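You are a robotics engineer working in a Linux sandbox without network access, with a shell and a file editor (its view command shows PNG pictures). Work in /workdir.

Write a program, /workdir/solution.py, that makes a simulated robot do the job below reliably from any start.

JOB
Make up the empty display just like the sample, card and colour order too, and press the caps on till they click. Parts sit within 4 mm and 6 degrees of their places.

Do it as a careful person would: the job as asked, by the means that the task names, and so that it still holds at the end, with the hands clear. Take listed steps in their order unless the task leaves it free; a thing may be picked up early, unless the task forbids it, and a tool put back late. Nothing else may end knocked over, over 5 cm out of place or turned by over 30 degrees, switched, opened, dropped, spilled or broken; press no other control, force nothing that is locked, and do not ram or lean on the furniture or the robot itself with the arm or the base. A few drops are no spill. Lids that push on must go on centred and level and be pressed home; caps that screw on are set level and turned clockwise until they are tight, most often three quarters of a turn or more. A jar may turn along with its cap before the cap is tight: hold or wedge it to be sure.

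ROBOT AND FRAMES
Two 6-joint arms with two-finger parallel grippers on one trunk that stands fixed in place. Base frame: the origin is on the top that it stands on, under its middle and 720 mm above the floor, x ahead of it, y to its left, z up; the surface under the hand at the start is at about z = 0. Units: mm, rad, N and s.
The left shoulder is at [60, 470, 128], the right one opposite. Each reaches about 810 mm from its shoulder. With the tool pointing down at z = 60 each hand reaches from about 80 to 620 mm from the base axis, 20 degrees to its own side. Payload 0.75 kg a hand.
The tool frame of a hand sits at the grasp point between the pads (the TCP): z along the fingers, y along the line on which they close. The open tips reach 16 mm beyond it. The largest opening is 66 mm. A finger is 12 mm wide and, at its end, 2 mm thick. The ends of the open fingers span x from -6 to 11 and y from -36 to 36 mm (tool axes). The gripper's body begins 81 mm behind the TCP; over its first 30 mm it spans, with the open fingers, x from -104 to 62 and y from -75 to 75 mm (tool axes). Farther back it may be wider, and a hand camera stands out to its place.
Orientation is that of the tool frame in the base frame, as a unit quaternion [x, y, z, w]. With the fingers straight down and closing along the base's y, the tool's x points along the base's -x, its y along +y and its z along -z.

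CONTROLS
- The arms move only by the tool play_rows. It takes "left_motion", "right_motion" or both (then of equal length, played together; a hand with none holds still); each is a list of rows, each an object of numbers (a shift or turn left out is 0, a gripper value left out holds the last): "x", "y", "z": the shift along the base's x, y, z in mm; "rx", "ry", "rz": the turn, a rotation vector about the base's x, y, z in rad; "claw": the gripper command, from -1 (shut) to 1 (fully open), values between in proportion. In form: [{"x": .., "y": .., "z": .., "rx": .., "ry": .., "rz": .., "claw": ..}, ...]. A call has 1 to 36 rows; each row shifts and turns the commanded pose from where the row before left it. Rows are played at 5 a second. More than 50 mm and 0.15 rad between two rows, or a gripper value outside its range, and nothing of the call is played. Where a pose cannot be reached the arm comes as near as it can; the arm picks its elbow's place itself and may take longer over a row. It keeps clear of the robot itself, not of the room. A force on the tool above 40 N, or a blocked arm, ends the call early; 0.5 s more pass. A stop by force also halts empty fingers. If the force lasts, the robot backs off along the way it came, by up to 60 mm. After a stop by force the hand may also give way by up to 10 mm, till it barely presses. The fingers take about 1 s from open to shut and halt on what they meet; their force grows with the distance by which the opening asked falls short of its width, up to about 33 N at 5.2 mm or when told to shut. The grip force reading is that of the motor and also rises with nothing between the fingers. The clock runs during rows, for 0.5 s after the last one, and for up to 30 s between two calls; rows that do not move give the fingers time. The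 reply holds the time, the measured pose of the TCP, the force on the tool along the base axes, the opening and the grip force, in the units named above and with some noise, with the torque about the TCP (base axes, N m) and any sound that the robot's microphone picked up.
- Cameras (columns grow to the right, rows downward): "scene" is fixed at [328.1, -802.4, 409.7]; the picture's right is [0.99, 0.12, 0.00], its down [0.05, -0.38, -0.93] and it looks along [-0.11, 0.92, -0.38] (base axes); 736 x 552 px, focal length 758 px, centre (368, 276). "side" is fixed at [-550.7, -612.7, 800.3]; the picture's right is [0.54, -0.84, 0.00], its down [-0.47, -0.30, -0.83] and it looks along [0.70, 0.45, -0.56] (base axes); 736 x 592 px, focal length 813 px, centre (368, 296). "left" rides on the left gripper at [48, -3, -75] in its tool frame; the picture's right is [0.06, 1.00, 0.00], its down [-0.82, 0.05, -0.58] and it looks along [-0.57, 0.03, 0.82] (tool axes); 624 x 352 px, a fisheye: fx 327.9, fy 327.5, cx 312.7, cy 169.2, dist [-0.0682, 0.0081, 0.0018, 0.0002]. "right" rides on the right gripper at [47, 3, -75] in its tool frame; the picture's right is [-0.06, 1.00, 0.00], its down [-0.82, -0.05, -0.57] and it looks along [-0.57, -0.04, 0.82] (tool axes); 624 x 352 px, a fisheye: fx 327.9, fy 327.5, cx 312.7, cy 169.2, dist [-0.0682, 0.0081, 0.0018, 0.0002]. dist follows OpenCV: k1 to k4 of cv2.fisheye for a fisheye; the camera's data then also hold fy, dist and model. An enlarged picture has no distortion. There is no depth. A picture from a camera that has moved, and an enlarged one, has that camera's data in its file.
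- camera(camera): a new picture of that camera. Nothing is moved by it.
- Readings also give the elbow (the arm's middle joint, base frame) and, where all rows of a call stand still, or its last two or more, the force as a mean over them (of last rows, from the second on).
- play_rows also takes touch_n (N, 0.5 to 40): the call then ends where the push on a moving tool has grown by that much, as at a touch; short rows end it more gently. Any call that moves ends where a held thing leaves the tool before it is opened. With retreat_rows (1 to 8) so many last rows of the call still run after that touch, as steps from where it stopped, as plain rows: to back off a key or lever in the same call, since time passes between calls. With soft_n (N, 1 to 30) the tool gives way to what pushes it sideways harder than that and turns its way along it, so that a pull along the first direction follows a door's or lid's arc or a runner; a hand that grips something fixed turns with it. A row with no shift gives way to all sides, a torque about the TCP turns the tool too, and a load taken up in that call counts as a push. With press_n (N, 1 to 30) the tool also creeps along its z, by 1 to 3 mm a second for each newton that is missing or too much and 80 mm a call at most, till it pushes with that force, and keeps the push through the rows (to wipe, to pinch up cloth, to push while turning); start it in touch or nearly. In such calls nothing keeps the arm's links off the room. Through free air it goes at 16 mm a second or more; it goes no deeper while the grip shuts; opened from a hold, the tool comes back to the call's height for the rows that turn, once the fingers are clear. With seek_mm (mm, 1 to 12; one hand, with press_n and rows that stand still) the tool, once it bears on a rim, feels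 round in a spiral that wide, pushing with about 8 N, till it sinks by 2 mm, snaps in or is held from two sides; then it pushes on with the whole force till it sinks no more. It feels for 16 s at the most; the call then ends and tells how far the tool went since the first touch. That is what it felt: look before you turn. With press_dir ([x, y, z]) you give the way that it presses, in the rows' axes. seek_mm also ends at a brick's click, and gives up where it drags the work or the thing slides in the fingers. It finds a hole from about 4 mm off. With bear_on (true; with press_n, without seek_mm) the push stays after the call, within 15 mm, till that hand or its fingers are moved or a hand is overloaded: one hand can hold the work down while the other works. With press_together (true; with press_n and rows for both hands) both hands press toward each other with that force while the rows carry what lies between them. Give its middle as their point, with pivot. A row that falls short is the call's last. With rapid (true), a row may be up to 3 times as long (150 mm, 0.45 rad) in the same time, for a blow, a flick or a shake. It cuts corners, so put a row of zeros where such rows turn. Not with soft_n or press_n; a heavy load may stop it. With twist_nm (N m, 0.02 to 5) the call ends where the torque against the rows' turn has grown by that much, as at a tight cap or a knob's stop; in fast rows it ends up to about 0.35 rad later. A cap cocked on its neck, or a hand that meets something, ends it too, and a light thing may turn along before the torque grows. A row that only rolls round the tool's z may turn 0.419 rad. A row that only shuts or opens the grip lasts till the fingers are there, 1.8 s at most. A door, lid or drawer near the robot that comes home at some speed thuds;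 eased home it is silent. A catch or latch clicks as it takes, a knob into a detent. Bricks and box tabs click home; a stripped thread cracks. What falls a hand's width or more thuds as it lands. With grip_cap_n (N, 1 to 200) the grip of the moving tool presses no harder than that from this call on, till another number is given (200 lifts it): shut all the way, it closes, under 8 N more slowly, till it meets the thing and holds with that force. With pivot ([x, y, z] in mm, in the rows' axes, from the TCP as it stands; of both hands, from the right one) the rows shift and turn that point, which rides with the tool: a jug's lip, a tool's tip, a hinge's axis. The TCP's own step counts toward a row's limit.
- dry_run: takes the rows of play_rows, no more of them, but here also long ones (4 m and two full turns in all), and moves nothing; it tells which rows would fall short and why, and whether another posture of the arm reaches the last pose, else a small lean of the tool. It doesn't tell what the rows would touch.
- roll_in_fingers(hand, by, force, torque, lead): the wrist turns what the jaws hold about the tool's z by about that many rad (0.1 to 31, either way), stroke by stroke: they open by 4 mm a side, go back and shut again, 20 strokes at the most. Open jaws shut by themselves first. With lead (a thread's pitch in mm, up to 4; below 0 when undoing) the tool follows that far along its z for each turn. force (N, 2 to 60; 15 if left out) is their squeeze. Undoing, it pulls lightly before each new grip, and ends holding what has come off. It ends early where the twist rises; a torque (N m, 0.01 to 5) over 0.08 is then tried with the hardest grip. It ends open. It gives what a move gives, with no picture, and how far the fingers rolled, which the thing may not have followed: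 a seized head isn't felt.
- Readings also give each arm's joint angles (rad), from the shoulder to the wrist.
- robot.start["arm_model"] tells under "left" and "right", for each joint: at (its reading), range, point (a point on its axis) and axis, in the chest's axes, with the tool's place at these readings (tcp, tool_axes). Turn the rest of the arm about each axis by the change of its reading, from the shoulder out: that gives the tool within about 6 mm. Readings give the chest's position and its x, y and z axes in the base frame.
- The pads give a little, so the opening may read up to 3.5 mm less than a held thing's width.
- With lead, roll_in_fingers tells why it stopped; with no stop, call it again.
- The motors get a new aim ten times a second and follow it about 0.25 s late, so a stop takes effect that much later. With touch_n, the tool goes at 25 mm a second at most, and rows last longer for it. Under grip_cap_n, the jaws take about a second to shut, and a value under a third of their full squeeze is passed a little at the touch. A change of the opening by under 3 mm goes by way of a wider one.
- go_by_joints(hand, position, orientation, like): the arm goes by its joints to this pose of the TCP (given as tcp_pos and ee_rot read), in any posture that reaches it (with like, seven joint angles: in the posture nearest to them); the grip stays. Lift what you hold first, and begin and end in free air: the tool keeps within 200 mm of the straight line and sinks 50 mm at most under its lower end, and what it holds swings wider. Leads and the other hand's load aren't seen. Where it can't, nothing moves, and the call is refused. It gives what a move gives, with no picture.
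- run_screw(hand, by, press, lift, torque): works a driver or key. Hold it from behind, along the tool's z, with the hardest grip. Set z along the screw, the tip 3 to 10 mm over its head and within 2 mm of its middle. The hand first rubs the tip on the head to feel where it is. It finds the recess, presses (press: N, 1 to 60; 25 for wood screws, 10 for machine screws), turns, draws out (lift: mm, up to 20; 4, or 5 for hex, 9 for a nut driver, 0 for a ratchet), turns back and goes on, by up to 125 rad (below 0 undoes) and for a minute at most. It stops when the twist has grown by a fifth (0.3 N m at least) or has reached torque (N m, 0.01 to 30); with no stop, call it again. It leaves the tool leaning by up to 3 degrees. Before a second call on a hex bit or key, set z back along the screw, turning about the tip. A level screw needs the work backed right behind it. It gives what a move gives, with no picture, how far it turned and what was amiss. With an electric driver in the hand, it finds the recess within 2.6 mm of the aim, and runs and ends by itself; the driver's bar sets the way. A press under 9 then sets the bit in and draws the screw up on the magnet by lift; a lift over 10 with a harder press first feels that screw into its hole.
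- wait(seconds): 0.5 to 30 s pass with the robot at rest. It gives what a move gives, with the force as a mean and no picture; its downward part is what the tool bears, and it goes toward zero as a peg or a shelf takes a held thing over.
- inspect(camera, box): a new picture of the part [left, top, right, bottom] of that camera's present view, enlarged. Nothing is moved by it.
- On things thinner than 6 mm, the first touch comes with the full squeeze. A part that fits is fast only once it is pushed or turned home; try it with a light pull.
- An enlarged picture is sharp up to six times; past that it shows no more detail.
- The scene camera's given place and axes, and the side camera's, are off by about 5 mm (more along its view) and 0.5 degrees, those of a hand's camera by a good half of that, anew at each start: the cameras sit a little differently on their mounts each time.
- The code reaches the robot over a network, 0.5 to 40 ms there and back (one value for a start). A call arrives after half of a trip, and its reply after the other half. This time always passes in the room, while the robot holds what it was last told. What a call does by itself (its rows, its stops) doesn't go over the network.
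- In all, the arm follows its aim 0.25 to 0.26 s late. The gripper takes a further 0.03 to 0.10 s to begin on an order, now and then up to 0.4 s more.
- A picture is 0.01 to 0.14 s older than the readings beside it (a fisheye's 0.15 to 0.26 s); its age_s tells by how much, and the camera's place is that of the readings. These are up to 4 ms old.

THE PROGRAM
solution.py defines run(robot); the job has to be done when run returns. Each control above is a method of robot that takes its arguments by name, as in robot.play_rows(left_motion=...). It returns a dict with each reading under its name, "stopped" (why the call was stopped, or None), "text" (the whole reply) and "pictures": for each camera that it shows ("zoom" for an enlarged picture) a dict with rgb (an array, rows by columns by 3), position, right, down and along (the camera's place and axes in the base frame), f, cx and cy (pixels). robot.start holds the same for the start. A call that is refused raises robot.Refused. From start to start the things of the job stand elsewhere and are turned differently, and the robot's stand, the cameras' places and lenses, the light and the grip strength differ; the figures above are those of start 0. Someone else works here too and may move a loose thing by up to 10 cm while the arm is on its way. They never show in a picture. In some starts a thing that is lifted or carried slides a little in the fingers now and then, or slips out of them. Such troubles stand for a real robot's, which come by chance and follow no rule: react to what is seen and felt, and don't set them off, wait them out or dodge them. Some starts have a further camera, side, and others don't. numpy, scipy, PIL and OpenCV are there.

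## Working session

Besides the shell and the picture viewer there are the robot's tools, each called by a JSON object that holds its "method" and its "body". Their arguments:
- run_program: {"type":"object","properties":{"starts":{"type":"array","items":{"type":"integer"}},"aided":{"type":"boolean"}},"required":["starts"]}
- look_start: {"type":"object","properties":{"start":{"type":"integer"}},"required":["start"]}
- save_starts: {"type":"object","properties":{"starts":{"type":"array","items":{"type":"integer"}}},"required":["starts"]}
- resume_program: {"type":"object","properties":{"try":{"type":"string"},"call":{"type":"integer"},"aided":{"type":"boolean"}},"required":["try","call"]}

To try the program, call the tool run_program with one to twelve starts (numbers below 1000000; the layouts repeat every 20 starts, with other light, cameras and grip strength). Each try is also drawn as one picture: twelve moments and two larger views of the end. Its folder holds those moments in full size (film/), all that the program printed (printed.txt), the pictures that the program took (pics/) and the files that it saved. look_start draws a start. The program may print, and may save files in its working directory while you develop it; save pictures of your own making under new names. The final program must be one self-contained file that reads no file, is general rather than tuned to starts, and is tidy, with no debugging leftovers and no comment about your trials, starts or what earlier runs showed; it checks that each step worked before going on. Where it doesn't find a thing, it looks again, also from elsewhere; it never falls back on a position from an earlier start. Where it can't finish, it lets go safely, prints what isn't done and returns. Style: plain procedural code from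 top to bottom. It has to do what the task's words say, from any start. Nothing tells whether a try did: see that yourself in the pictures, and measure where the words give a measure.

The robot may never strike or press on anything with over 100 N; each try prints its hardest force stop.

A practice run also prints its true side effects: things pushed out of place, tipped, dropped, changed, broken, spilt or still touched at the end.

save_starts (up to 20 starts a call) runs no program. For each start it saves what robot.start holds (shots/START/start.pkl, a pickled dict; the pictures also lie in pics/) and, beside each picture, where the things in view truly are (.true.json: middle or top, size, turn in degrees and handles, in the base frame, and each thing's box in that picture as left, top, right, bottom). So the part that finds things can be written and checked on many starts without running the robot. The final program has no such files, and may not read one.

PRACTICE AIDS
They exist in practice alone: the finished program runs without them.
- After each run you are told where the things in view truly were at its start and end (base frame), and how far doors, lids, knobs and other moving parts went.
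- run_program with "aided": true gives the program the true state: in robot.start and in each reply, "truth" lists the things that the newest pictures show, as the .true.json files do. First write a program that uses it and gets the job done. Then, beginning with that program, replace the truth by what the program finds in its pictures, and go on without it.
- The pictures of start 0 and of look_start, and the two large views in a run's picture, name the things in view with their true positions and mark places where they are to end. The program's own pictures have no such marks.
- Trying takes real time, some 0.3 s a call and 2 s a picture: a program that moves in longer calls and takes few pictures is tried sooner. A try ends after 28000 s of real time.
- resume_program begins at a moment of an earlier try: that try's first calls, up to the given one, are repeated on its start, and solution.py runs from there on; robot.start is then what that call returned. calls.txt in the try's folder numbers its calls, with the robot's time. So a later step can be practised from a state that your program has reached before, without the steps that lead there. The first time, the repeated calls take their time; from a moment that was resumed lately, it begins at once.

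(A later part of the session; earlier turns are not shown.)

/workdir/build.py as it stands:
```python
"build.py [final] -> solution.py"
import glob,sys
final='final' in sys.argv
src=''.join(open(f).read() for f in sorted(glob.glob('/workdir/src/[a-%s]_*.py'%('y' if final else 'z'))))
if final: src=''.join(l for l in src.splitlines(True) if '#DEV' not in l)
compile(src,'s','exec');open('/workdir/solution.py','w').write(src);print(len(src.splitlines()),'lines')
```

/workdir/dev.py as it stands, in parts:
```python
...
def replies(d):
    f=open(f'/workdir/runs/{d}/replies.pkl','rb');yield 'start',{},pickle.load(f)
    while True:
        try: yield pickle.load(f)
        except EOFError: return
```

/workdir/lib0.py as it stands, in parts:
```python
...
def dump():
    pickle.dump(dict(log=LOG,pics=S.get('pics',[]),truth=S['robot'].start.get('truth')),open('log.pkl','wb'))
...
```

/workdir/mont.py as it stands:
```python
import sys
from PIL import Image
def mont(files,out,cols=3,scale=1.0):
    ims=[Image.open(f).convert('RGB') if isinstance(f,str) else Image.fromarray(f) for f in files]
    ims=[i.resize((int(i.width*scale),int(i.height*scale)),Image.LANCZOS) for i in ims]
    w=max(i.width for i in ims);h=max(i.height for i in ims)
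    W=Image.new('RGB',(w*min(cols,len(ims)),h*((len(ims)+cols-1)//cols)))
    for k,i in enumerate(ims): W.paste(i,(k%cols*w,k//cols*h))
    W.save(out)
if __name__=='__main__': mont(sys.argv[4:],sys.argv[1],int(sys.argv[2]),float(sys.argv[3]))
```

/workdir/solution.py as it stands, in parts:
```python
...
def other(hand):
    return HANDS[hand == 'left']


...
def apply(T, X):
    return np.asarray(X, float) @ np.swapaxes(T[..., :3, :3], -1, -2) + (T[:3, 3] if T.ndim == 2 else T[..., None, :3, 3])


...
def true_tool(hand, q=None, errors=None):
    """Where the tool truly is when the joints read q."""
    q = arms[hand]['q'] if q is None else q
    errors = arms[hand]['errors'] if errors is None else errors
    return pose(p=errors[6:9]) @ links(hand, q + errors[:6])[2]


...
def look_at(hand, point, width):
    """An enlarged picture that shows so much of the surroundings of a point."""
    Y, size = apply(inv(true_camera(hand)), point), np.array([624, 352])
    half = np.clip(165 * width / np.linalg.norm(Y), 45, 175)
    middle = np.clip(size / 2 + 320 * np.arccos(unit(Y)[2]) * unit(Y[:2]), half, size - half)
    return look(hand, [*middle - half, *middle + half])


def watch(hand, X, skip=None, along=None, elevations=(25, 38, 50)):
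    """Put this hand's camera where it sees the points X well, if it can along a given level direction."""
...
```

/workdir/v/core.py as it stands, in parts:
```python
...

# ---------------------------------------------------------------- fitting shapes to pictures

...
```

{"method": "run_program", "body": {"starts": [1,2,3,4,5,6,7,8]}}

```text
start 1: the program ran to its end; ended at 593 s after 322 calls; force stops 0; side effects: dsp cap0 is still touched; picture: runs/015_start1/film.png
truly, at the start (base frame, mm): display block middle [117.0, 238.0, 17.0], turned 47.0 degrees; header card middle [469.0, 159.0, 79.0], turned -86.0 degrees; clear tube middle [265.0, 313.0, 52.0], turned -94.0 degrees; brown cone middle [426.0, -166.0, 48.0], turned -96.0 degrees; clear tube middle [261.0, 263.0, 52.0], turned -94.0 degrees; pink cone middle [377.0, -161.0, 48.0], turned -96.0 degrees; clear tube middle [315.0, 309.0, 52.0], turned -94.0 degrees; white cone middle [421.0, -216.0, 48.0], turned -96.0 degrees; clear tube middle [311.0, 259.0, 52.0], turned -94.0 degrees; green cone middle [372.0, -211.0, 48.0], turned -96.0 degrees; brown cap middle [337.0, 113.0, 8.0], turned 105.0 degrees; pink cap middle [349.0, 178.0, 8.0], turned -85.0 degrees; white cap middle [285.0, -268.0, 8.0], turned 10.0 degrees; green cap middle [382.0, 64.0, 8.0], turned 91.0 degrees; tube rack middle [288.0, 286.0, 15.0], turned -94.0 degrees; cone rack middle [399.0, -189.0, 14.0], turned -96.0 degrees
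truly, at the end (base frame, mm): display block middle [117.0, 238.0, 17.0], turned 47.0 degrees; header card middle [469.0, 159.0, 79.0], turned -86.0 degrees; clear tube middle [82.0, 176.0, 55.0], turned -148.0 degrees; brown cone middle [80.0, 176.0, 54.0], turned 36.0 degrees; clear tube middle [113.0, 211.0, 55.0], turned -5.0 degrees; pink cone middle [115.0, 212.0, 54.0], turned -33.0 degrees; clear tube middle [145.0, 244.0, 55.0], turned -136.0 degrees; white cone middle [145.0, 244.0, 54.0], turned -119.0 degrees; clear tube middle [176.0, 278.0, 55.0], turned -124.0 degrees; green cone middle [176.0, 277.0, 54.0], turned -3.0 degrees; brown cap middle [85.0, 175.0, 153.0], turned -55.0 degrees; pink cap middle [349.0, 178.0, 8.0], turned -85.0 degrees; white cap middle [285.0, -268.0, 8.0], turned 10.0 degrees; green cap middle [382.0, 64.0, 8.0], turned 91.0 degrees; tube rack middle [286.0, 289.0, 15.0], turned -95.0 degrees; card holder middle [467.0, 159.0, 12.0], turned -86.0 degrees
CRASH ^^^^^^^^^^^^^^^^^^
  File "solution.py", line 1362, in put
    measure_at_seat(hand, part, IN_FINGERS)
    ~~~~~~~~~~~~~~~^^^^^^^^^^^^^^^^^^^^^^^^
  File "solution.py", line 1343, in measure_at_seat
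    views = display_views(hand, part['T'][:3, 3])
  File "solution.py", line 1234, in display_views
    raise Trouble('the block is not where it was')
<run_path>.Trouble: the block is not where it was

start 2: the program ran to its end; ended at 227 s after 137 calls; force stops 0; side effects: dsp tube1 is still touched; picture: runs/015_start2/film.png
truly, at the start (base frame, mm): display block middle [222.0, -4.0, 17.0], turned -52.0 degrees; header card middle [444.0, 163.0, 79.0], turned -70.0 degrees; clear tube middle [188.0, 260.0, 52.0], turned -123.0 degrees; brown cone middle [294.0, -261.0, 48.0], turned -73.0 degrees; clear tube middle [161.0, 218.0, 52.0], turned -123.0 degrees; pink cone middle [246.0, -276.0, 48.0], turned -73.0 degrees; clear tube middle [230.0, 233.0, 52.0], turned -123.0 degrees; white cone middle [309.0, -309.0, 48.0], turned -73.0 degrees; clear tube middle [203.0, 191.0, 52.0], turned -123.0 degrees; green cone middle [261.0, -323.0, 48.0], turned -73.0 degrees; brown cap middle [373.0, -158.0, 8.0], turned -20.0 degrees; pink cap middle [296.0, -163.0, 8.0], turned -107.0 degrees; white cap middle [421.0, -148.0, 8.0], turned -91.0 degrees; green cap middle [80.0, -84.0, 8.0], turned -90.0 degrees; card holder middle [442.0, 162.0, 12.0], turned -70.0 degrees; tube rack middle [195.0, 225.0, 15.0], turned -123.0 degrees
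truly, at the end (base frame, mm): display block middle [222.0, -2.0, 17.0], turned -52.0 degrees; header card middle [444.0, 163.0, 79.0], turned -70.0 degrees; clear tube middle [187.0, 260.0, 52.0], turned -123.0 degrees; brown cone middle [294.0, -261.0, 48.0], turned -73.0 degrees; clear tube middle [167.0, 43.0, 81.0], turned -128.0 degrees; pink cone middle [246.0, -276.0, 48.0], turned -73.0 degrees; clear tube middle [229.0, 233.0, 52.0], turned -123.0 degrees; white cone middle [309.0, -309.0, 48.0], turned -73.0 degrees; clear tube middle [202.0, 191.0, 52.0], turned -123.0 degrees; green cone middle [261.0, -323.0, 48.0], turned -73.0 degrees; brown cap middle [373.0, -158.0, 8.0], turned -20.0 degrees; pink cap middle [296.0, -163.0, 8.0], turned -107.0 degrees; white cap middle [421.0, -148.0, 8.0], turned -91.0 degrees; green cap middle [80.0, -84.0, 8.0], turned -90.0 degrees; tube rack middle [195.0, 226.0, 15.0], turned -123.0 degrees; card holder middle [442.0, 162.0, 12.0], turned -70.0 degrees
CRASH n run
    bring(things[name])
    ~~~~~^^^^^^^^^^^^^^
  File "solution.py", line 1422, in bring
    put(hand, part, spin[0])
    ~~~^^^^^^^^^^^^^^^^^^^^^
  File "solution.py", line 1368, in put
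    enter(hand, part, tool_at)
    ~~~~~^^^^^^^^^^^^^^^^^^^^^
  File "solution.py", line 1326, in enter
    raise Trouble(f"the {part['name']} does not go in")
<run_path>.Trouble: the tube 1 does not go in

start 3: the program ran to its end; ended at 791 s after 471 calls; force stops 0; side effects: dsp card is still touched; picture: runs/015_start3/film.png
truly, at the start (base frame, mm): display block middle [200.0, -156.0, 17.0], turned 77.0 degrees; header card middle [402.0, 172.0, 79.0], turned -70.0 degrees; clear tube middle [220.0, 139.0, 52.0], turned -60.0 degrees; brown cone middle [417.0, -305.0, 48.0], turned -88.0 degrees; clear tube middle [246.0, 96.0, 52.0], turned -60.0 degrees; pink cone middle [367.0, -307.0, 48.0], turned -88.0 degrees; clear tube middle [263.0, 165.0, 52.0], turned -60.0 degrees; white cone middle [419.0, -355.0, 48.0], turned -88.0 degrees; clear tube middle [289.0, 121.0, 52.0], turned -60.0 degrees; green cone middle [369.0, -357.0, 48.0], turned -88.0 degrees; brown cap middle [335.0, -74.0, 8.0], turned 50.0 degrees; pink cap middle [404.0, -457.0, 8.0], turned -62.0 degrees; white cap middle [268.0, 5.0, 8.0], turned -130.0 degrees; green cap middle [118.0, 43.0, 8.0], turned -112.0 degrees; tube rack middle [255.0, 130.0, 15.0], turned -60.0 degrees; card holder middle [400.0, 171.0, 12.0], turned -70.0 degrees
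truly, at the end (base frame, mm): display block middle [200.0, -156.0, 17.0], turned 77.0 degrees; header card middle [171.0, -150.0, 200.0], turned 77.0 degrees; clear tube middle [201.0, -227.0, 55.0], turned 101.0 degrees; brown cone middle [201.0, -227.0, 54.0], turned -36.0 degrees; clear tube middle [210.0, -183.0, 55.0], turned 85.0 degrees; pink cone middle [211.0, -184.0, 54.0], turned -41.0 degrees; clear tube middle [220.0, -137.0, 55.0], turned -62.0 degrees; white cone middle [221.0, -137.0, 54.0], turned -60.0 degrees; clear tube middle [231.0, -92.0, 55.0], turned -83.0 degrees; green cone middle [232.0, -89.0, 54.0], turned 118.0 degrees; brown cap middle [201.0, -227.0, 97.0], turned 57.0 degrees; pink cap middle [210.0, -183.0, 97.0], turned -1.0 degrees; white cap middle [220.0, -137.0, 97.0], turned 84.0 degrees; green cap middle [231.0, -92.0, 97.0], turned -84.0 degrees; tube rack middle [252.0, 129.0, 15.0], turned -59.0 degrees; cone rack middle [391.0, -332.0, 14.0], turned -88.0 degrees
CRASH ^^^^^^^^^^^^^^^^^^
  File "solution.py", line 1362, in put
    measure_at_seat(hand, part, IN_FINGERS)
    ~~~~~~~~~~~~~~~^^^^^^^^^^^^^^^^^^^^^^^^
  File "solution.py", line 1343, in measure_at_seat
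    views = display_views(hand, part['T'][:3, 3])
  File "solution.py", line 1234, in display_views
    raise Trouble('the block is not where it was')
<run_path>.Trouble: the block is not where it was

start 4: the program ran to its end; ended at 468 s after 273 calls; force stops 0; side effects: dsp tube3 is still touched; dsp tube3 does not stay where it was left; dsp cone1 does not stay where it was left; picture: runs/015_start4/film.png
truly, at the start (base frame, mm): display block middle [424.0, 1.0, 17.0], turned -19.0 degrees; header card middle [397.0, 195.0, 79.0], turned -88.0 degrees; clear tube middle [256.0, 231.0, 52.0], turned -116.0 degrees; brown cone middle [365.0, -191.0, 48.0], turned -60.0 degrees; clear tube middle [234.0, 186.0, 52.0], turned -116.0 degrees; pink cone middle [321.0, -216.0, 48.0], turned -60.0 degrees; clear tube middle [301.0, 209.0, 52.0], turned -116.0 degrees; white cone middle [390.0, -235.0, 48.0], turned -60.0 degrees; clear tube middle [279.0, 164.0, 52.0], turned -116.0 degrees; green cone middle [346.0, -259.0, 48.0], turned -60.0 degrees; brown cap middle [285.0, -109.0, 8.0], turned -169.0 degrees; pink cap middle [231.0, -333.0, 8.0], turned -79.0 degrees; white cap middle [221.0, -61.0, 8.0], turned 123.0 degrees; green cap middle [139.0, -236.0, 8.0], turned -114.0 degrees; cone rack middle [356.0, -225.0, 14.0], turned -60.0 degrees; card holder middle [395.0, 195.0, 12.0], turned -88.0 degrees
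truly, at the end (base frame, mm): display block middle [424.0, 2.0, 17.0], turned -18.0 degrees; header card middle [397.0, 195.0, 79.0], turned -88.0 degrees; clear tube middle [441.0, -21.0, 55.0], turned 154.0 degrees; brown cone middle [355.0, 10.0, 54.0], turned 66.0 degrees; clear tube middle [353.0, 9.0, 55.0], turned 104.0 degrees; pink cone middle [393.0, -236.0, 84.0], turned -10.0 degrees; clear tube middle [485.0, -36.0, 55.0], turned 116.0 degrees; white cone middle [383.0, -253.0, 48.0], turned -83.0 degrees; clear tube middle [394.0, -235.0, 85.0], turned -63.0 degrees; green cone middle [338.0, -269.0, 48.0], turned -68.0 degrees; brown cap middle [285.0, -109.0, 8.0], turned -169.0 degrees; pink cap middle [231.0, -333.0, 8.0], turned -79.0 degrees; white cap middle [221.0, -61.0, 8.0], turned 123.0 degrees; green cap middle [139.0, -236.0, 8.0], turned -114.0 degrees; cone rack middle [352.0, -236.0, 14.0], turned -68.0 degrees; sample display middle [625.0, -60.0, 77.0], turned -93.0 degrees
CRASH n run
    try: _run(_Logged(robot))
         ~~~~^^^^^^^^^^^^^^^^
  File "solution.py", line 1452, in run
    bring(things[name])
    ~~~~~^^^^^^^^^^^^^^
  File "solution.py", line 1418, in bring
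    pick(hand, part, grasp)
    ~~~~^^^^^^^^^^^^^^^^^^^
  File "solution.py", line 1267, in pick
    raise Trouble(f'the {base} is not where it was')
<run_path>.Trouble: the cone rack is not where it was

start 5: the program ran to its end; ended at 732 s after 452 calls; force stops 0; side effects: dsp card is still touched; picture: runs/015_start5/film.png
truly, at the start (base frame, mm): display block middle [358.0, 10.0, 17.0], turned 33.0 degrees; header card middle [408.0, 225.0, 79.0], turned -92.0 degrees; clear tube middle [251.0, 296.0, 52.0], turned -87.0 degrees; brown cone middle [464.0, -131.0, 48.0], turned -65.0 degrees; clear tube middle [254.0, 246.0, 52.0], turned -87.0 degrees; pink cone middle [419.0, -152.0, 48.0], turned -65.0 degrees; clear tube middle [301.0, 298.0, 52.0], turned -87.0 degrees; white cone middle [485.0, -176.0, 48.0], turned -65.0 degrees; clear tube middle [304.0, 248.0, 52.0], turned -87.0 degrees; green cone middle [440.0, -197.0, 48.0], turned -65.0 degrees; brown cap middle [165.0, 6.0, 8.0], turned -21.0 degrees; pink cap middle [103.0, -1.0, 8.0], turned -87.0 degrees; white cap middle [346.0, -225.0, 8.0], turned 56.0 degrees; green cap middle [281.0, -261.0, 8.0], turned 33.0 degrees; card holder middle [405.0, 225.0, 12.0], turned -92.0 degrees; tube rack middle [277.0, 272.0, 15.0], turned -87.0 degrees
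truly, at the end (base frame, mm): display block middle [358.0, 10.0, 17.0], turned 33.0 degrees; header card middle [343.0, 34.0, 110.0], turned 33.0 degrees; clear tube middle [309.0, -41.0, 55.0], turned 55.0 degrees; brown cone middle [308.0, -40.0, 54.0], turned -50.0 degrees; clear tube middle [348.0, -15.0, 55.0], turned 31.0 degrees; pink cone middle [347.0, -16.0, 54.0], turned 78.0 degrees; clear tube middle [386.0, 10.0, 55.0], turned -117.0 degrees; white cone middle [387.0, 10.0, 54.0], turned -39.0 degrees; clear tube middle [425.0, 36.0, 55.0], turned 69.0 degrees; green cone middle [426.0, 37.0, 54.0], turned 35.0 degrees; brown cap middle [309.0, -41.0, 97.0], turned 92.0 degrees; pink cap middle [348.0, -15.0, 97.0], turned 19.0 degrees; white cap middle [386.0, 10.0, 97.0], turned -143.0 degrees; green cap middle [425.0, 36.0, 97.0], turned -166.0 degrees; cone rack middle [449.0, -166.0, 14.0], turned -65.0 degrees; card holder middle [404.0, 226.0, 12.0], turned -93.0 degrees
CRASH ution.py", line 1317, in enter
    measure_at_seat(hand, part, np.array(IN_FINGERS) / 2)
    ~~~~~~~~~~~~~~~^^^^^^^^^^^^^^^^^^^^^^^^^^^^^^^^^^^^^^
  File "solution.py", line 1343, in measure_at_seat
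    views = display_views(hand, part['T'][:3, 3])
  File "solution.py", line 1234, in display_views
    raise Trouble('the block is not where it was')
<run_path>.Trouble: the block is not where it was

start 6: the program ran to its end; ended at 845 s after 498 calls; force stops 0; side effects: none; picture: runs/015_start6/film.png
truly, at the start (base frame, mm): display block middle [452.0, 16.0, 17.0], turned -88.0 degrees; header card middle [440.0, 253.0, 79.0], turned -72.0 degrees; clear tube middle [238.0, 179.0, 52.0], turned -90.0 degrees; brown cone middle [341.0, -68.0, 48.0], turned -85.0 degrees; clear tube middle [238.0, 129.0, 52.0], turned -90.0 degrees; pink cone middle [291.0, -72.0, 48.0], turned -85.0 degrees; clear tube middle [288.0, 178.0, 52.0], turned -90.0 degrees; white cone middle [345.0, -118.0, 48.0], turned -85.0 degrees; clear tube middle [288.0, 128.0, 52.0], turned -90.0 degrees; green cone middle [295.0, -122.0, 48.0], turned -85.0 degrees; brown cap middle [149.0, 70.0, 8.0], turned -129.0 degrees; pink cap middle [424.0, -150.0, 8.0], turned 116.0 degrees; white cap middle [497.0, -243.0, 8.0], turned 102.0 degrees; green cap middle [217.0, -14.0, 8.0], turned 54.0 degrees; tube rack middle [263.0, 154.0, 15.0], turned -90.0 degrees; cone rack middle [318.0, -95.0, 14.0], turned -85.0 degrees
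truly, at the end (base frame, mm): display block middle [452.0, 15.0, 17.0], turned -89.0 degrees; header card middle [481.0, 16.0, 81.0], turned -89.0 degrees; clear tube middle [435.0, 85.0, 55.0], turned -81.0 degrees; brown cone middle [437.0, 85.0, 54.0], turned -71.0 degrees; clear tube middle [436.0, 39.0, 55.0], turned 40.0 degrees; pink cone middle [437.0, 38.0, 54.0], turned -14.0 degrees; clear tube middle [437.0, -8.0, 55.0], turned 117.0 degrees; white cone middle [438.0, -7.0, 54.0], turned 177.0 degrees; clear tube middle [438.0, -53.0, 55.0], turned -115.0 degrees; green cone middle [439.0, -54.0, 54.0], turned 85.0 degrees; brown cap middle [435.0, 85.0, 97.0], turned 31.0 degrees; pink cap middle [436.0, 39.0, 97.0], turned 44.0 degrees; white cap middle [437.0, -8.0, 97.0], turned 125.0 degrees; green cap middle [438.0, -53.0, 97.0], turned -106.0 degrees; sample display middle [625.0, -10.0, 77.0], turned -93.0 degrees; cone rack middle [316.0, -96.0, 14.0], turned -86.0 degrees
CRASH ine 1422, in bring
    put(hand, part, spin[0])
    ~~~^^^^^^^^^^^^^^^^^^^^^
  File "solution.py", line 1383, in put
    if not is_seated(part, display_views(hand, grip_place(part))):
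                           ~~~~~~~~~~~~~^^^^^^^^^^^^^^^^^^^^^^^^
  File "solution.py", line 1234, in display_views
    raise Trouble('the block is not where it was')
<run_path>.Trouble: the block is not where it was

start 7: the program ran to its end; ended at 756 s after 461 calls; force stops 0; side effects: dsp card is still touched; picture: runs/015_start7/film.png
truly, at the start (base frame, mm): display block middle [237.0, -13.0, 17.0], turned 178.0 degrees; header card middle [434.0, 231.0, 79.0], turned -114.0 degrees; clear tube middle [188.0, 146.0, 52.0], turned -93.0 degrees; brown cone middle [435.0, -161.0, 48.0], turned -93.0 degrees; clear tube middle [185.0, 96.0, 52.0], turned -93.0 degrees; pink cone middle [385.0, -158.0, 48.0], turned -93.0 degrees; clear tube middle [238.0, 144.0, 52.0], turned -93.0 degrees; white cone middle [432.0, -211.0, 48.0], turned -93.0 degrees; clear tube middle [235.0, 94.0, 52.0], turned -93.0 degrees; green cone middle [382.0, -208.0, 48.0], turned -93.0 degrees; brown cap middle [403.0, 58.0, 8.0], turned -14.0 degrees; pink cap middle [213.0, -100.0, 8.0], turned -65.0 degrees; white cap middle [244.0, -253.0, 8.0], turned 135.0 degrees; green cap middle [347.0, 114.0, 8.0], turned 127.0 degrees; cone rack middle [409.0, -185.0, 14.0], turned -93.0 degrees; tube rack middle [212.0, 120.0, 15.0], turned -93.0 degrees
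truly, at the end (base frame, mm): display block middle [236.0, -12.0, 17.0], turned 178.0 degrees; header card middle [434.0, 231.0, 119.0], turned -114.0 degrees; clear tube middle [215.0, 5.0, 55.0], turned -82.0 degrees; brown cone middle [307.0, -1.0, 54.0], turned 46.0 degrees; clear tube middle [306.0, 1.0, 55.0], turned 28.0 degrees; pink cone middle [260.0, 2.0, 54.0], turned 54.0 degrees; clear tube middle [168.0, 7.0, 55.0], turned -105.0 degrees; white cone middle [215.0, 3.0, 54.0], turned 82.0 degrees; clear tube middle [260.0, 3.0, 55.0], turned 22.0 degrees; green cone middle [170.0, 7.0, 54.0], turned 130.0 degrees; brown cap middle [306.0, 1.0, 97.0], turned 27.0 degrees; pink cap middle [260.0, 3.0, 97.0], turned -63.0 degrees; white cap middle [215.0, 5.0, 97.0], turned -64.0 degrees; green cap middle [168.0, 7.0, 97.0], turned 143.0 degrees; card holder middle [432.0, 232.0, 12.0], turned -114.0 degrees; tube rack middle [207.0, 129.0, 15.0], turned -92.0 degrees
CRASH  ~~~^^^^^^^^^^^^^^^^^^^^^
  File "solution.py", line 1358, in put
    travel(hand, next((q for q in hovers if strain(q) < .5), hovers[-1]), first=True)
    ~~~~~~^^^^^^^^^^^^^^^^^^^^^^^^^^^^^^^^^^^^^^^^^^^^^^^^^^^^^^^^^^^^^^^^^^^^^^^^^^^
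  File "solution.py", line 846, in travel
    raise Trouble(f'there is no free way for the {hand} arm')
<run_path>.Trouble: there is no free way for the left arm

start 8: the program ran to its end; ended at 238 s after 146 calls; force stops 0; side effects: dsp tube0 is still touched; picture: runs/015_start8/film.png
truly, at the start (base frame, mm): display block middle [230.0, -54.0, 17.0], turned -63.0 degrees; header card middle [394.0, 57.0, 79.0], turned -95.0 degrees; clear tube middle [122.0, 198.0, 52.0], turned -63.0 degrees; brown cone middle [276.0, -223.0, 48.0], turned -100.0 degrees; clear tube middle [145.0, 154.0, 52.0], turned -63.0 degrees; pink cone middle [227.0, -215.0, 48.0], turned -100.0 degrees; clear tube middle [167.0, 221.0, 52.0], turned -63.0 degrees; white cone middle [268.0, -272.0, 48.0], turned -100.0 degrees; clear tube middle [189.0, 176.0, 52.0], turned -63.0 degrees; green cone middle [218.0, -264.0, 48.0], turned -100.0 degrees; brown cap middle [46.0, -206.0, 8.0], turned 84.0 degrees; pink cap middle [367.0, -163.0, 8.0], turned 76.0 degrees; white cap middle [50.0, -106.0, 8.0], turned 19.0 degrees; green cap middle [457.0, -233.0, 8.0], turned 153.0 degrees; card holder middle [391.0, 58.0, 12.0], turned -95.0 degrees; sample display middle [525.0, -60.0, 77.0], turned -93.0 degrees
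truly, at the end (base frame, mm): display block middle [229.0, -52.0, 17.0], turned -64.0 degrees; header card middle [394.0, 57.0, 79.0], turned -95.0 degrees; clear tube middle [184.0, 4.0, 80.0], turned 164.0 degrees; brown cone middle [276.0, -223.0, 48.0], turned -100.0 degrees; clear tube middle [144.0, 155.0, 52.0], turned -64.0 degrees; pink cone middle [227.0, -215.0, 48.0], turned -100.0 degrees; clear tube middle [167.0, 221.0, 52.0], turned -64.0 degrees; white cone middle [268.0, -272.0, 48.0], turned -100.0 degrees; clear tube middle [189.0, 177.0, 52.0], turned -64.0 degrees; green cone middle [218.0, -264.0, 48.0], turned -100.0 degrees; brown cap middle [46.0, -206.0, 8.0], turned 84.0 degrees; pink cap middle [367.0, -163.0, 8.0], turned 76.0 degrees; white cap middle [50.0, -106.0, 8.0], turned 19.0 degrees; green cap middle [457.0, -233.0, 8.0], turned 153.0 degrees; tube rack middle [155.0, 188.0, 15.0], turned -64.0 degrees; card holder middle [391.0, 58.0, 12.0], turned -95.0 degrees
CRASH n run
    bring(things[name])
    ~~~~~^^^^^^^^^^^^^^
  File "solution.py", line 1422, in bring
    put(hand, part, spin[0])
    ~~~^^^^^^^^^^^^^^^^^^^^^
  File "solution.py", line 1368, in put
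    enter(hand, part, tool_at)
    ~~~~~^^^^^^^^^^^^^^^^^^^^^
  File "solution.py", line 1326, in enter
    raise Trouble(f"the {part['name']} does not go in")
<run_path>.Trouble: the tube 1 does not go in
```

```bash
cd /workdir; for s in 1 2 3 4 5 6 7 8; do tail -1 runs/015_start$s/log.txt; grep -c BLOCKED runs/015_start$s/log.txt; done; sed -n '/PLAN tube 1/,$p' runs/015_start2/log.txt | grep -v "block left\|block right" | cut -c1-120 | head -70
```

```text
[322 593s] real 618.11 cpu 79.21
0
[137 227s] real 335.22 cpu 48.90
8
[471 791s] real 760.30 cpu 87.63
0
[273 468s] real 512.95 cpu 61.22
2
[452 732s] real 735.49 cpu 80.04
0
[498 845s] real 779.06 cpu 81.42
3
[461 756s] real 732.77 cpu 77.40
2
[146 238s] real 341.39 cpu 48.80
8
[40 73s] PLAN tube 1 0.01 0.01 left 10.00 [-1.93 -3.34 88.44]
[42 106s]   fit tube rack 0.92 430 [ 0.24  0.2  -1.33  0.15  0.01 -0.12]
[42 106s]   fit tube 1 0.83 175 [ 0.01 -0.17 -0.11 -0.09 -0.22  0.  ]
[44 109s] settle left 1 [ 0.19 -1.2   0.33] [ 0.18 -0.06 -0.02]
[45 109s]   fit tube 1 0.85 195 [ 0.11 -0.19 -0.2  -0.14  0.14 -0.  ]
[46 111s] settle left 1 [ 0.08 -0.33 -0.42] [ 0.1   0.16 -0.  ]
[47 113s] gripped tube 1 20.60
[51 121s] watch right 1.83 [225.  38.  45.] 380.00
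[54 128s]   fit tube 1 0.60 366 [ 0.61  0.42  2.71  0.27 -0.25 -0.  ]
[59 136s] settle left 1 [ 0.28  0.48 -0.93] [ 0.36 -0.04  0.02]
[61 136s]   fit tube 1 0.61 349 [-0.67 -0.44 -0.11 -0.24  0.41 -0.  ]
[61 136s] settle left 0 [-0.13 -0.11 -1.09] [-0.05  0.08  0.03]
[61 136s] dip from [ 0.36 -0.27  2.92 -0.28  0.31  0.08]
[62 139s] dip to [ 0.39  0.35 -2.6  -0.02  0.15  0.08]
[62 139s] dip from [ 0.39  0.35 -2.6  -0.02  0.15  0.08]
[63 141s] dip to [-0.15  0.31 -2.76 -0.05  0.28  0.1 ]
[63 141s] BLOCKED tube 1 0
[66 144s] settle left 2 [-0.53  0.25  0.78] [ 0.09 -0.03  0.08]
[68 144s]   fit tube 1 0.64 351 [-0.01 -0.05  0.35 -0.07 -0.06  0.  ]
[73 151s] settle left 4 [ 0.65 -0.31  0.59] [-0.05 -0.16  0.27]
[73 151s] dip from [-0.36 -1.35  4.5  -0.55  0.26  0.27]
[74 153s] dip to [-0.56 -0.87 -2.01 -0.01 -0.03  0.29]
[74 153s] dip from [-0.56 -0.87 -2.01 -0.01 -0.03  0.29]
[75 155s] dip to [-1.24 -1.3  -2.51  0.01 -0.03  0.35]
[75 155s] BLOCKED tube 1 1
[78 159s] settle left 2 [ 0.02  0.93 -0.8 ] [-0.   -0.04 -0.13]
[80 159s]   fit tube 1 0.64 347 [ 0.32  0.2   0.35  0.13 -0.29 -0.  ]
[85 165s] settle left 4 [ 0.3  -0.05 -0.2 ] [-0.02  0.17 -0.37]
[85 165s] dip from [-0.36 -0.92  3.71 -0.27  0.44 -0.37]
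[86 167s] dip to [-0.54  0.13 -2.11  0.3   0.12 -0.39]
[86 167s] dip from [-0.54  0.13 -2.11  0.3   0.12 -0.39]
[87 169s] dip to [-0.7  -0.01 -2.22  0.27  0.06 -0.32]
[87 169s] BLOCKED tube 1 2
[90 173s] settle left 2 [-0.14 -0.75 -0.18] [-0.15  0.03  0.  ]
[92 173s]   fit tube 1 0.70 348 [ 0.18  0.08 -0.2   0.05 -0.13 -0.  ]
[94 175s] settle left 2 [-0.04 -0.24 -0.4 ] [0.01 0.01 0.04]
[94 175s] dip from [-0.73 -0.76  3.5  -0.38  0.31  0.04]
[95 178s] dip to [-0.31  0.27 -2.27  0.14 -0.11  0.01]
[95 178s] dip from [-0.31  0.27 -2.27  0.14 -0.11  0.01]
[96 179s] dip to [-0.45  0.17 -2.24  0.13 -0.1   0.06]
[96 179s] BLOCKED tube 1 3
[98 182s] settle left 1 [0.57 0.28 0.89] [-0.06 -0.01  0.13]
[100 182s]   fit tube 1 0.62 348 [-0.08 -0.4  -0.12 -0.26  0.11  0.  ]
[101 184s] settle left 1 [ 0.33  0.07 -0.07] [-0.17 -0.08  0.09]
[101 184s] dip from [-0.25 -0.86  3.84 -0.56  0.4   0.09]
[102 186s] dip to [-0.24  0.08 -2.55 -0.18 -0.06  0.14]
[102 186s] dip from [-0.24  0.08 -2.55 -0.18 -0.06  0.14]
[103 187s] dip to [-0.29  0.28 -2.58 -0.07 -0.04  0.21]
[103 187s] BLOCKED tube 1 4
[107 192s] settle left 3 [ 0.28  0.46 -0.23] [-0.01  0.08  0.18]
[109 192s]   fit tube 1 0.65 348 [-0.15 -0.08  0.01 -0.07  0.1   0.  ]
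[112 196s] settle left 3 [-0.06  0.23  0.47] [0.05 0.03 0.12]
[112 196s] dip from [-0.36 -0.46  4.38 -0.35  0.29  0.12]
[113 198s] dip to [ 0.26  0.22 -2.51  0.26 -0.2   0.15]
[113 198s] dip from [ 0.26  0.22 -2.51  0.26 -0.2   0.15]
[114 200s] dip to [ 0.1   0.02 -2.53  0.32 -0.23  0.15]
[114 200s] BLOCKED tube 1 5
[117 204s] settle left 2 [ 0.46 -0.25  0.59] [ 0.02 -0.11  0.13]
[119 204s]   fit tube 1 0.68 347 [-0.02 -0.01  0.04 -0.01  0.    0.  ]
[124 210s] settle left 4 [ 0.76 -1.31  0.14] [-0.24 -0.11 -0.11]
[124 210s] dip from [-1.08 -2.05  4.05 -0.63  0.44 -0.11]
[125 212s] dip to [-0.35 -0.58 -2.43  0.13  0.02 -0.16]
[125 212s] dip from [-0.35 -0.58 -2.43  0.13  0.02 -0.16]
[126 214s] dip to [-0.46 -0.57 -2.47  0.29 -0.07 -0.13]
[126 214s] BLOCKED tube 1 6
[128 216s] settle left 1 [0.41 0.23 0.64] [-0.04  0.07 -0.13]
[130 216s]   fit tube 1 0.65 349 [ 0.08  0.04 -0.    0.02 -0.05 -0.  ]
[134 222s] settle left 4 [0.22 0.27 0.49] [ 0.06 -0.01  0.05]
[134 222s] dip from [-0.16 -0.66  4.4  -0.37  0.26  0.05]
[135 224s] dip to [ 0.08  0.16 -2.38  0.44 -0.24  0.12]
```

```bash
cd /workdir && sed -n '/PLAN tube 1/,$p' runs/015_start8/log.txt | grep -v "block left\|block right\|settle" | cut -c1-120 | head -56; grep -n "mount" runs/015_start*/log.txt | cut -c1-120
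```

```text
[40 72s] PLAN tube 1 0.01 0.01 left 10.00 [-1.44 -3.57 88.44]
[42 105s]   fit tube rack 0.92 396 [-2.17 -1.73 -1.   -0.11 -0.03 -0.11]
[42 105s]   fit tube 1 0.84 170 [-0.03 -0.14 -0.09  0.06  0.16  0.  ]
[45 109s]   fit tube 1 0.84 198 [ 0.27 -0.17 -0.15 -0.13  0.24 -0.  ]
[47 113s] gripped tube 1 20.20
[51 125s] watch right 1.50 [225.  38.  45.] 300.00
[54 131s]   fit tube 1 0.55 355 [ 0.32 -0.19  2.28 -0.49 -0.55  0.01]
[64 143s]   fit tube 1 0.55 339 [-0.03  0.09 -0.44  0.04 -0.08 -0.  ]
[69 149s] dip from [ 1.13  0.71  5.1   0.31 -0.58  0.02]
[70 152s] dip to [ 0.18 -0.17 -3.65 -0.23  0.25  0.  ]
[70 152s] dip from [ 0.18 -0.17 -3.65 -0.23  0.25  0.  ]
[71 153s] dip to [ 0.59  0.39 -3.92 -0.15  0.21 -0.01]
[71 153s] BLOCKED tube 1 0
[76 157s]   fit tube 1 0.59 340 [-0.08  0.42  0.16  0.29  0.09 -0.  ]
[81 163s] dip from [ 1.21 -0.12  5.38  0.12 -0.6  -0.05]
[82 165s] dip to [ 0.49 -0.   -3.25 -0.2   0.09 -0.12]
[82 165s] dip from [ 0.49 -0.   -3.25 -0.2   0.09 -0.12]
[83 167s] dip to [ 1.27  1.76 -3.59  0.27  0.14 -0.27]
[83 167s] BLOCKED tube 1 1
[89 171s]   fit tube 1 0.60 339 [-0.66 -1.1  -0.   -0.8   0.51  0.01]
[92 175s] dip from [ 0.62  0.43  4.11  0.23 -0.34  0.03]
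[93 177s] dip to [ 0.42  0.   -2.36  0.05 -0.04  0.01]
[93 177s] dip from [ 0.42  0.   -2.36  0.05 -0.04  0.01]
[94 179s] dip to [ 1.86  2.05 -2.74  0.35 -0.33 -0.11]
[94 179s] BLOCKED tube 1 2
[99 183s]   fit tube 1 0.56 339 [-0.96 -1.23  0.06 -0.95  0.71  0.  ]
[104 189s] dip from [ 0.08  0.29  4.07  0.29 -0.3  -0.3 ]
[105 191s] dip to [-0.31  0.14 -3.18 -0.04  0.23 -0.34]
[105 191s] dip from [-0.31  0.14 -3.18 -0.04  0.23 -0.34]
[106 193s] dip to [ 0.22  1.09 -3.4   0.06  0.12 -0.41]
[106 193s] BLOCKED tube 1 3
[110 195s]   fit tube 1 0.64 339 [ 0.07  0.62  0.37  0.42 -0.05  0.  ]
[115 201s] dip from [ 0.56 -0.1   5.32  0.25 -0.37 -0.09]
[116 204s] dip to [ 0.39  0.09 -3.06 -0.13  0.21 -0.09]
[116 204s] dip from [ 0.39  0.09 -3.06 -0.13  0.21 -0.09]
[117 205s] dip to [ 2.    2.64 -3.73  0.04  0.17 -0.27]
[117 205s] BLOCKED tube 1 4
[122 209s]   fit tube 1 0.54 345 [-1.17 -2.62 -0.04 -1.96  0.92 -0.01]
[127 215s] dip from [ 0.27  0.32  4.19  0.17 -0.32  0.03]
[128 217s] dip to [ 0.13  0.46 -3.45 -0.11  0.24  0.12]
[128 217s] dip from [ 0.13  0.46 -3.45 -0.11  0.24  0.12]
[129 219s] dip to [ 1.32  1.85 -3.68  0.06  0.14 -0.02]
[129 219s] BLOCKED tube 1 5
[135 223s]   fit tube 1 0.57 345 [-0.66 -1.52  0.22 -1.21  0.55 -0.  ]
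[136 225s] dip from [ 0.84  0.24  5.21  0.23 -0.42  0.12]
[137 228s] dip to [ 0.41  0.11 -3.3  -0.08  0.29 -0.06]
[137 228s] dip from [ 0.41  0.11 -3.3  -0.08  0.29 -0.06]
[138 229s] dip to [ 1.4   1.94 -3.52  0.31  0.33 -0.24]
[138 229s] BLOCKED tube 1 6
[142 232s]   fit tube 1 0.59 353 [-0.33 -1.45  0.21 -1.13  0.27 -0.  ]
[143 233s] dip from [ 0.83  0.4   3.95  0.28 -0.61 -0.1 ]
[144 235s] dip to [ 0.37  0.23 -2.91  0.06 -0.02 -0.14]
[144 235s] dip from [ 0.37  0.23 -2.91  0.06 -0.02 -0.14]
[145 237s] dip to [ 1.    1.21 -3.23  0.24 -0.13 -0.2 ]
[145 237s] BLOCKED tube 1 7
[146 238s] Traceback (most recent call last):
runs/015_start1/log.txt:1:[6 10s] mount left 0.76 [-0.35  0.25 -0.64 -0.    0.    0.  ]
runs/015_start1/log.txt:2:[24 42s] mount right 0.92 [ 2.94 -1.53  0.35 -0.   -0.   -0.  ]
runs/015_start2/log.txt:1:[6 10s] mount left 1.00 [-0.46  0.14 -7.28 -0.    0.    0.  ]
runs/015_start2/log.txt:2:[24 43s] mount right 1.00 [ 0.18 -0.47  2.45 -0.   -0.    0.  ]
runs/015_start3/log.txt:1:[6 10s] mount left 1.00 [ 1.3  -1.06  0.62 -0.    0.   -0.  ]
runs/015_start3/log.txt:2:[24 42s] mount right 0.94 [ 0.   -1.5  -2.39  0.   -0.   -0.  ]
runs/015_start4/log.txt:1:[6 11s] mount left 1.00 [ 1.87  1.02 -0.79  0.    0.    0.  ]
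runs/015_start4/log.txt:2:[24 43s] mount right 0.45 [ 0.73 -5.01  3.85 -0.    0.    0.  ]
runs/015_start5/log.txt:1:[6 10s] mount left 1.00 [-0.55  2.84  7.77 -0.   -0.    0.  ]
runs/015_start5/log.txt:2:[24 42s] mount right 1.00 [-3.75 -2.7   1.28  0.   -0.   -0.  ]
runs/015_start6/log.txt:1:[6 11s] mount left 0.76 [ 1.19  0.18 -2.35 -0.   -0.   -0.  ]
runs/015_start6/log.txt:2:[24 43s] mount right 0.96 [-1.63 -0.    1.82  0.   -0.   -0.  ]
runs/015_start7/log.txt:1:[6 11s] mount left 1.00 [-2.31  0.59 -0.75 -0.    0.   -0.  ]
runs/015_start7/log.txt:2:[24 43s] mount right 1.00 [-2.59  2.2  -0.2   0.   -0.   -0.  ]
runs/015_start8/log.txt:1:[6 10s] mount left 1.00 [-0.11 -3.35 -4.83  0.   -0.   -0.  ]
runs/015_start8/log.txt:2:[24 42s] mount right 1.00 [ 0.32 -0.46  1.1  -0.   -0.    0.  ]
```

```bash
cd /workdir && python3 mont.py v/a.png 2 1 runs/015_start2/dbg/0092*tube1* runs/015_start8/dbg/0076*tube1*
```

```text
(no output)
```

View /workdir/v/a.png

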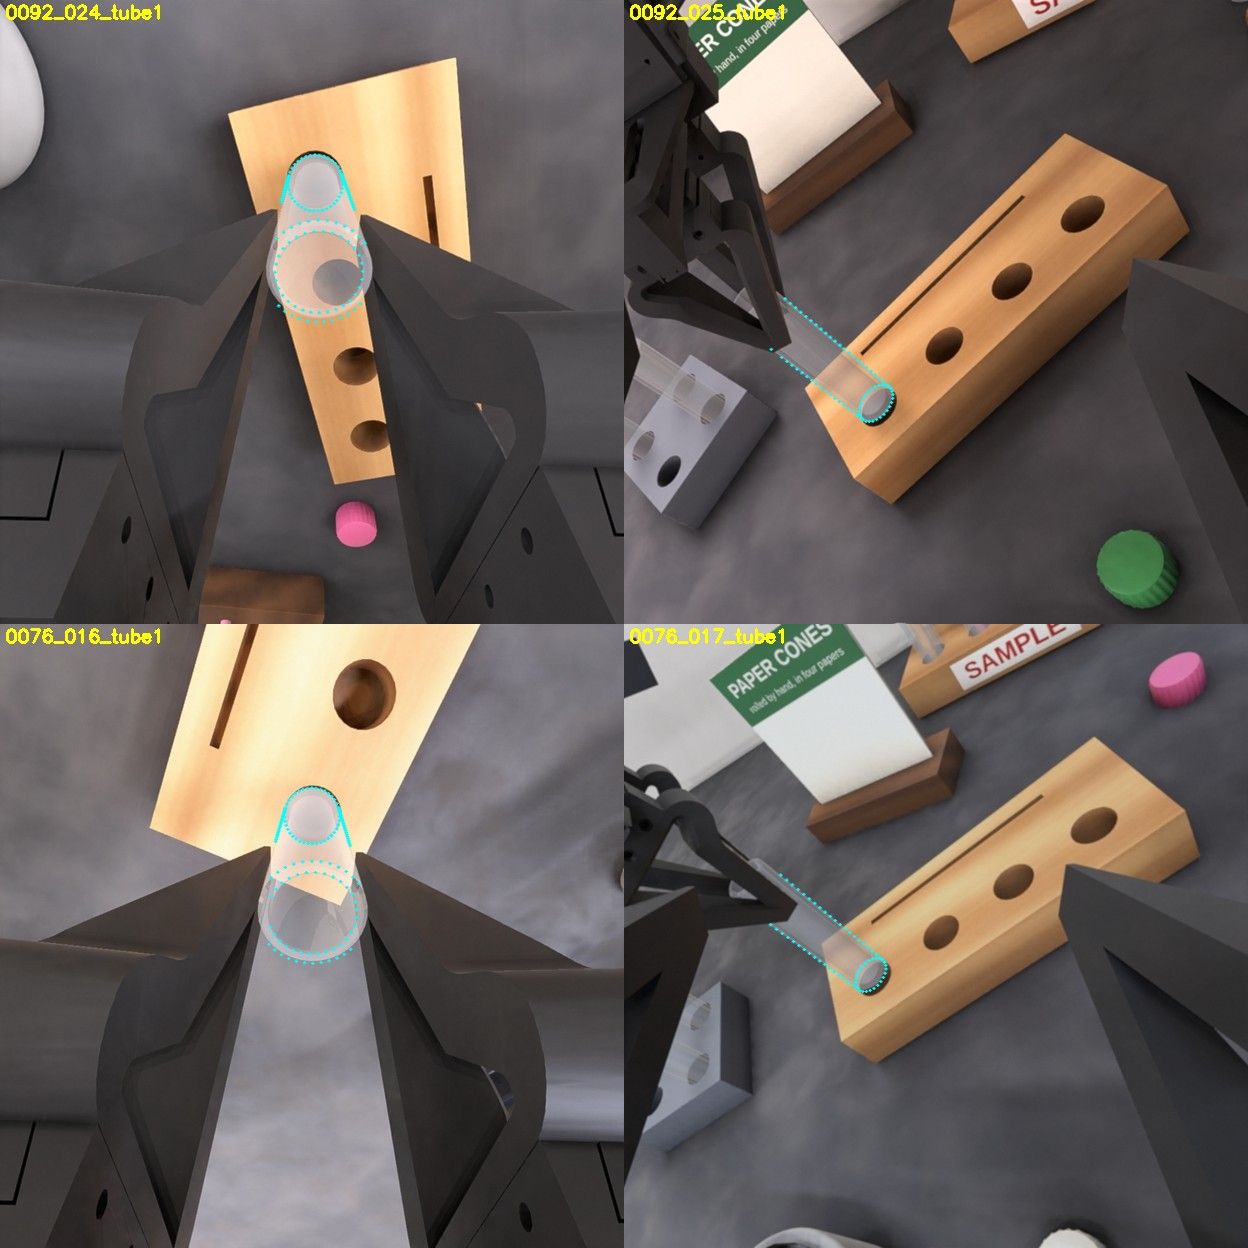

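```bash
cd /workdir && cat > t11.py <<'E'
from dev import *
ims=[]
def get(d,n):
    for i,(name,k,r) in enumerate(replies(d)):
        if i==n: return r['pictures']['zoom']['rgb']
def crop(im,c,h=50,s=6): return cv2.resize(im[c[1]-h:c[1]+h,c[0]-h:c[0]+h],None,fx=s,fy=s,interpolation=cv2.INTER_CUBIC)
ims=[crop(get('015_start2',91),(315,190)),crop(get('015_start2',92),(250,400)),crop(get('015_start8',75),(315,195))]
im=get('015_start2',54);cv2.imwrite('v/b.png',im[...,::-1])
ims.append(im)
mont(ims,'v/a.png',2)
E
python3 t11.py
```

```text
(no output)
```

View /workdir/v/a.png

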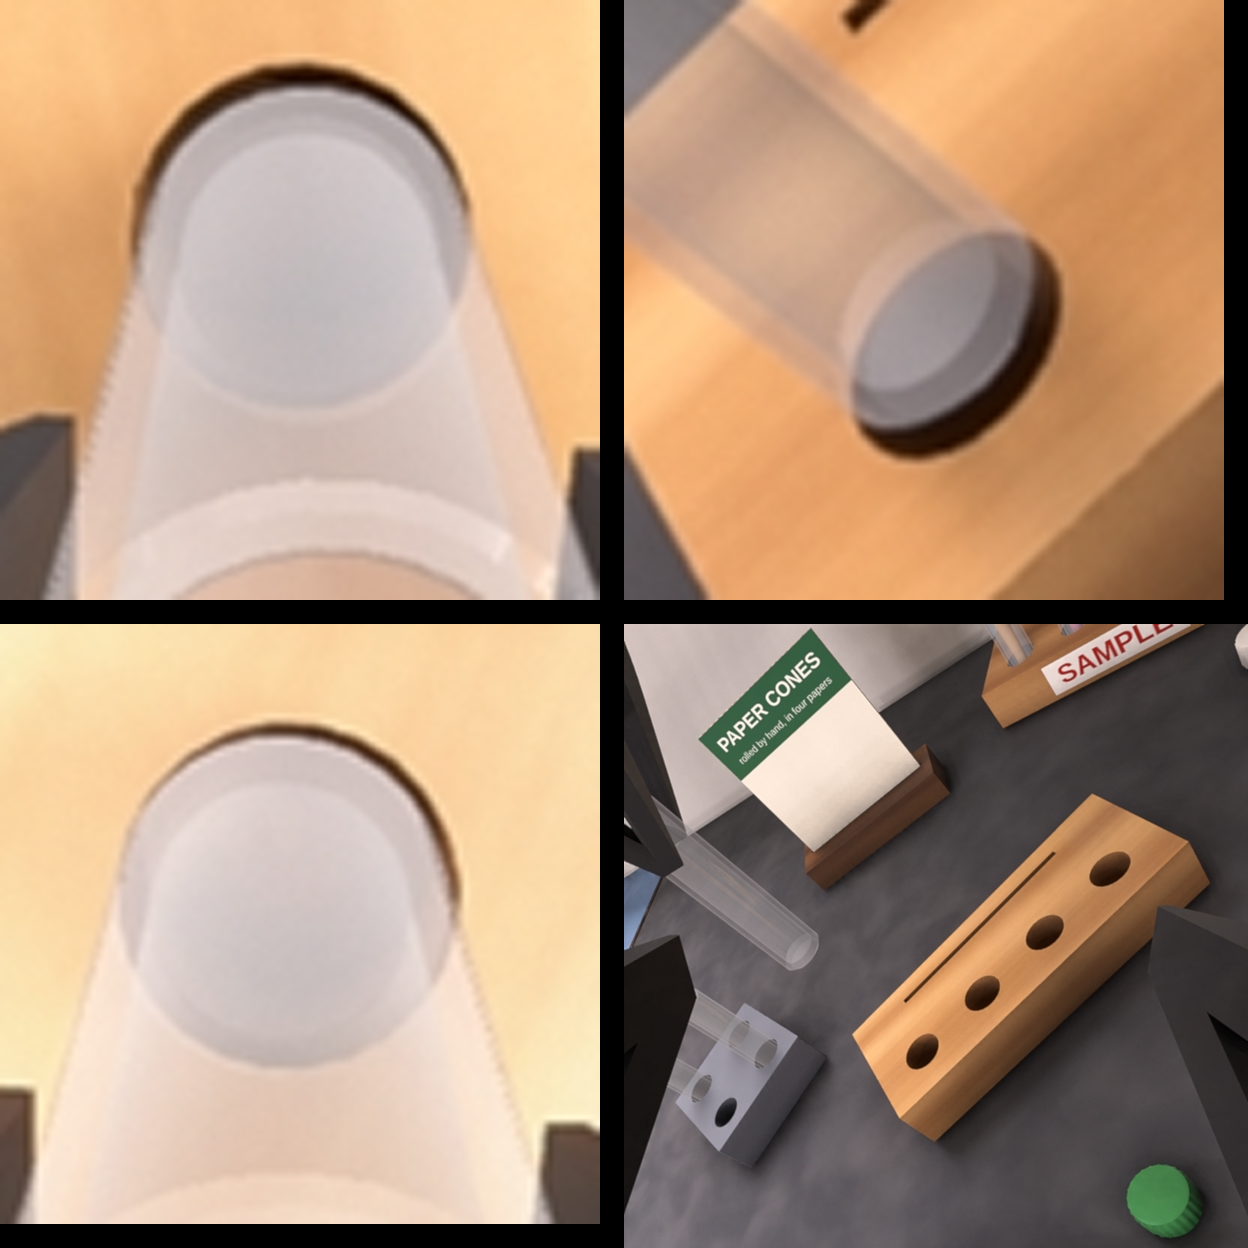

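```bash
cd /workdir && cat exp/mk.py; sed -n 50,58p runs/015_start2/calls.txt | cut -c1-200; cat > exp/e3.py <<'E'
RESUME=('015_start2',54)
_m=measure_at_seat
def measure_at_seat(hand, part, spread):
    _m(hand,part,spread)
    o=other(hand); out=[]
    def shot(tag):
        for h,z in ((o,0),(o,90),(hand,0)):
            v=look_at(h,apply(part['T'],[0,0,z]),30 if h==o else 60); out.append((tag,v,part['T'].copy()))
    shot('a')
    for el in (12,):
        watch(o, apply(part['T'],[(0,0,z) for z in (0,10,50)]), part['name'], true_tool(hand)[:3,0], (el,))
        shot('b')
    pickle.dump(out,open('out.pkl','wb'))
    raise SystemExit
E
python3 build.py && cat exp/e3.py >> solution.py && sed -i 's/raise SystemExit/raise Trouble("end")/' solution.py
```

```text
"exp/mk.py file -> solution.py = src (without y_run) + file + harness"
import glob,sys
parts=[f for f in sorted(glob.glob('/workdir/src/[a-x]_*.py'))]+[sys.argv[1],'/workdir/src/z_dev.py']
src=''.join(open(f).read() for f in parts);compile(src,'s','exec');open('/workdir/solution.py','w').write(src)
50 117.8 s play_rows
51 121.0 s play_rows
52 127.7 s play_rows
53 127.7 s inspect
54 127.7 s inspect
55 129.7 s play_rows
56 131.5 s play_rows
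57 133.2 s play_rows
58 135.0 s play_rows
1507 lines
```

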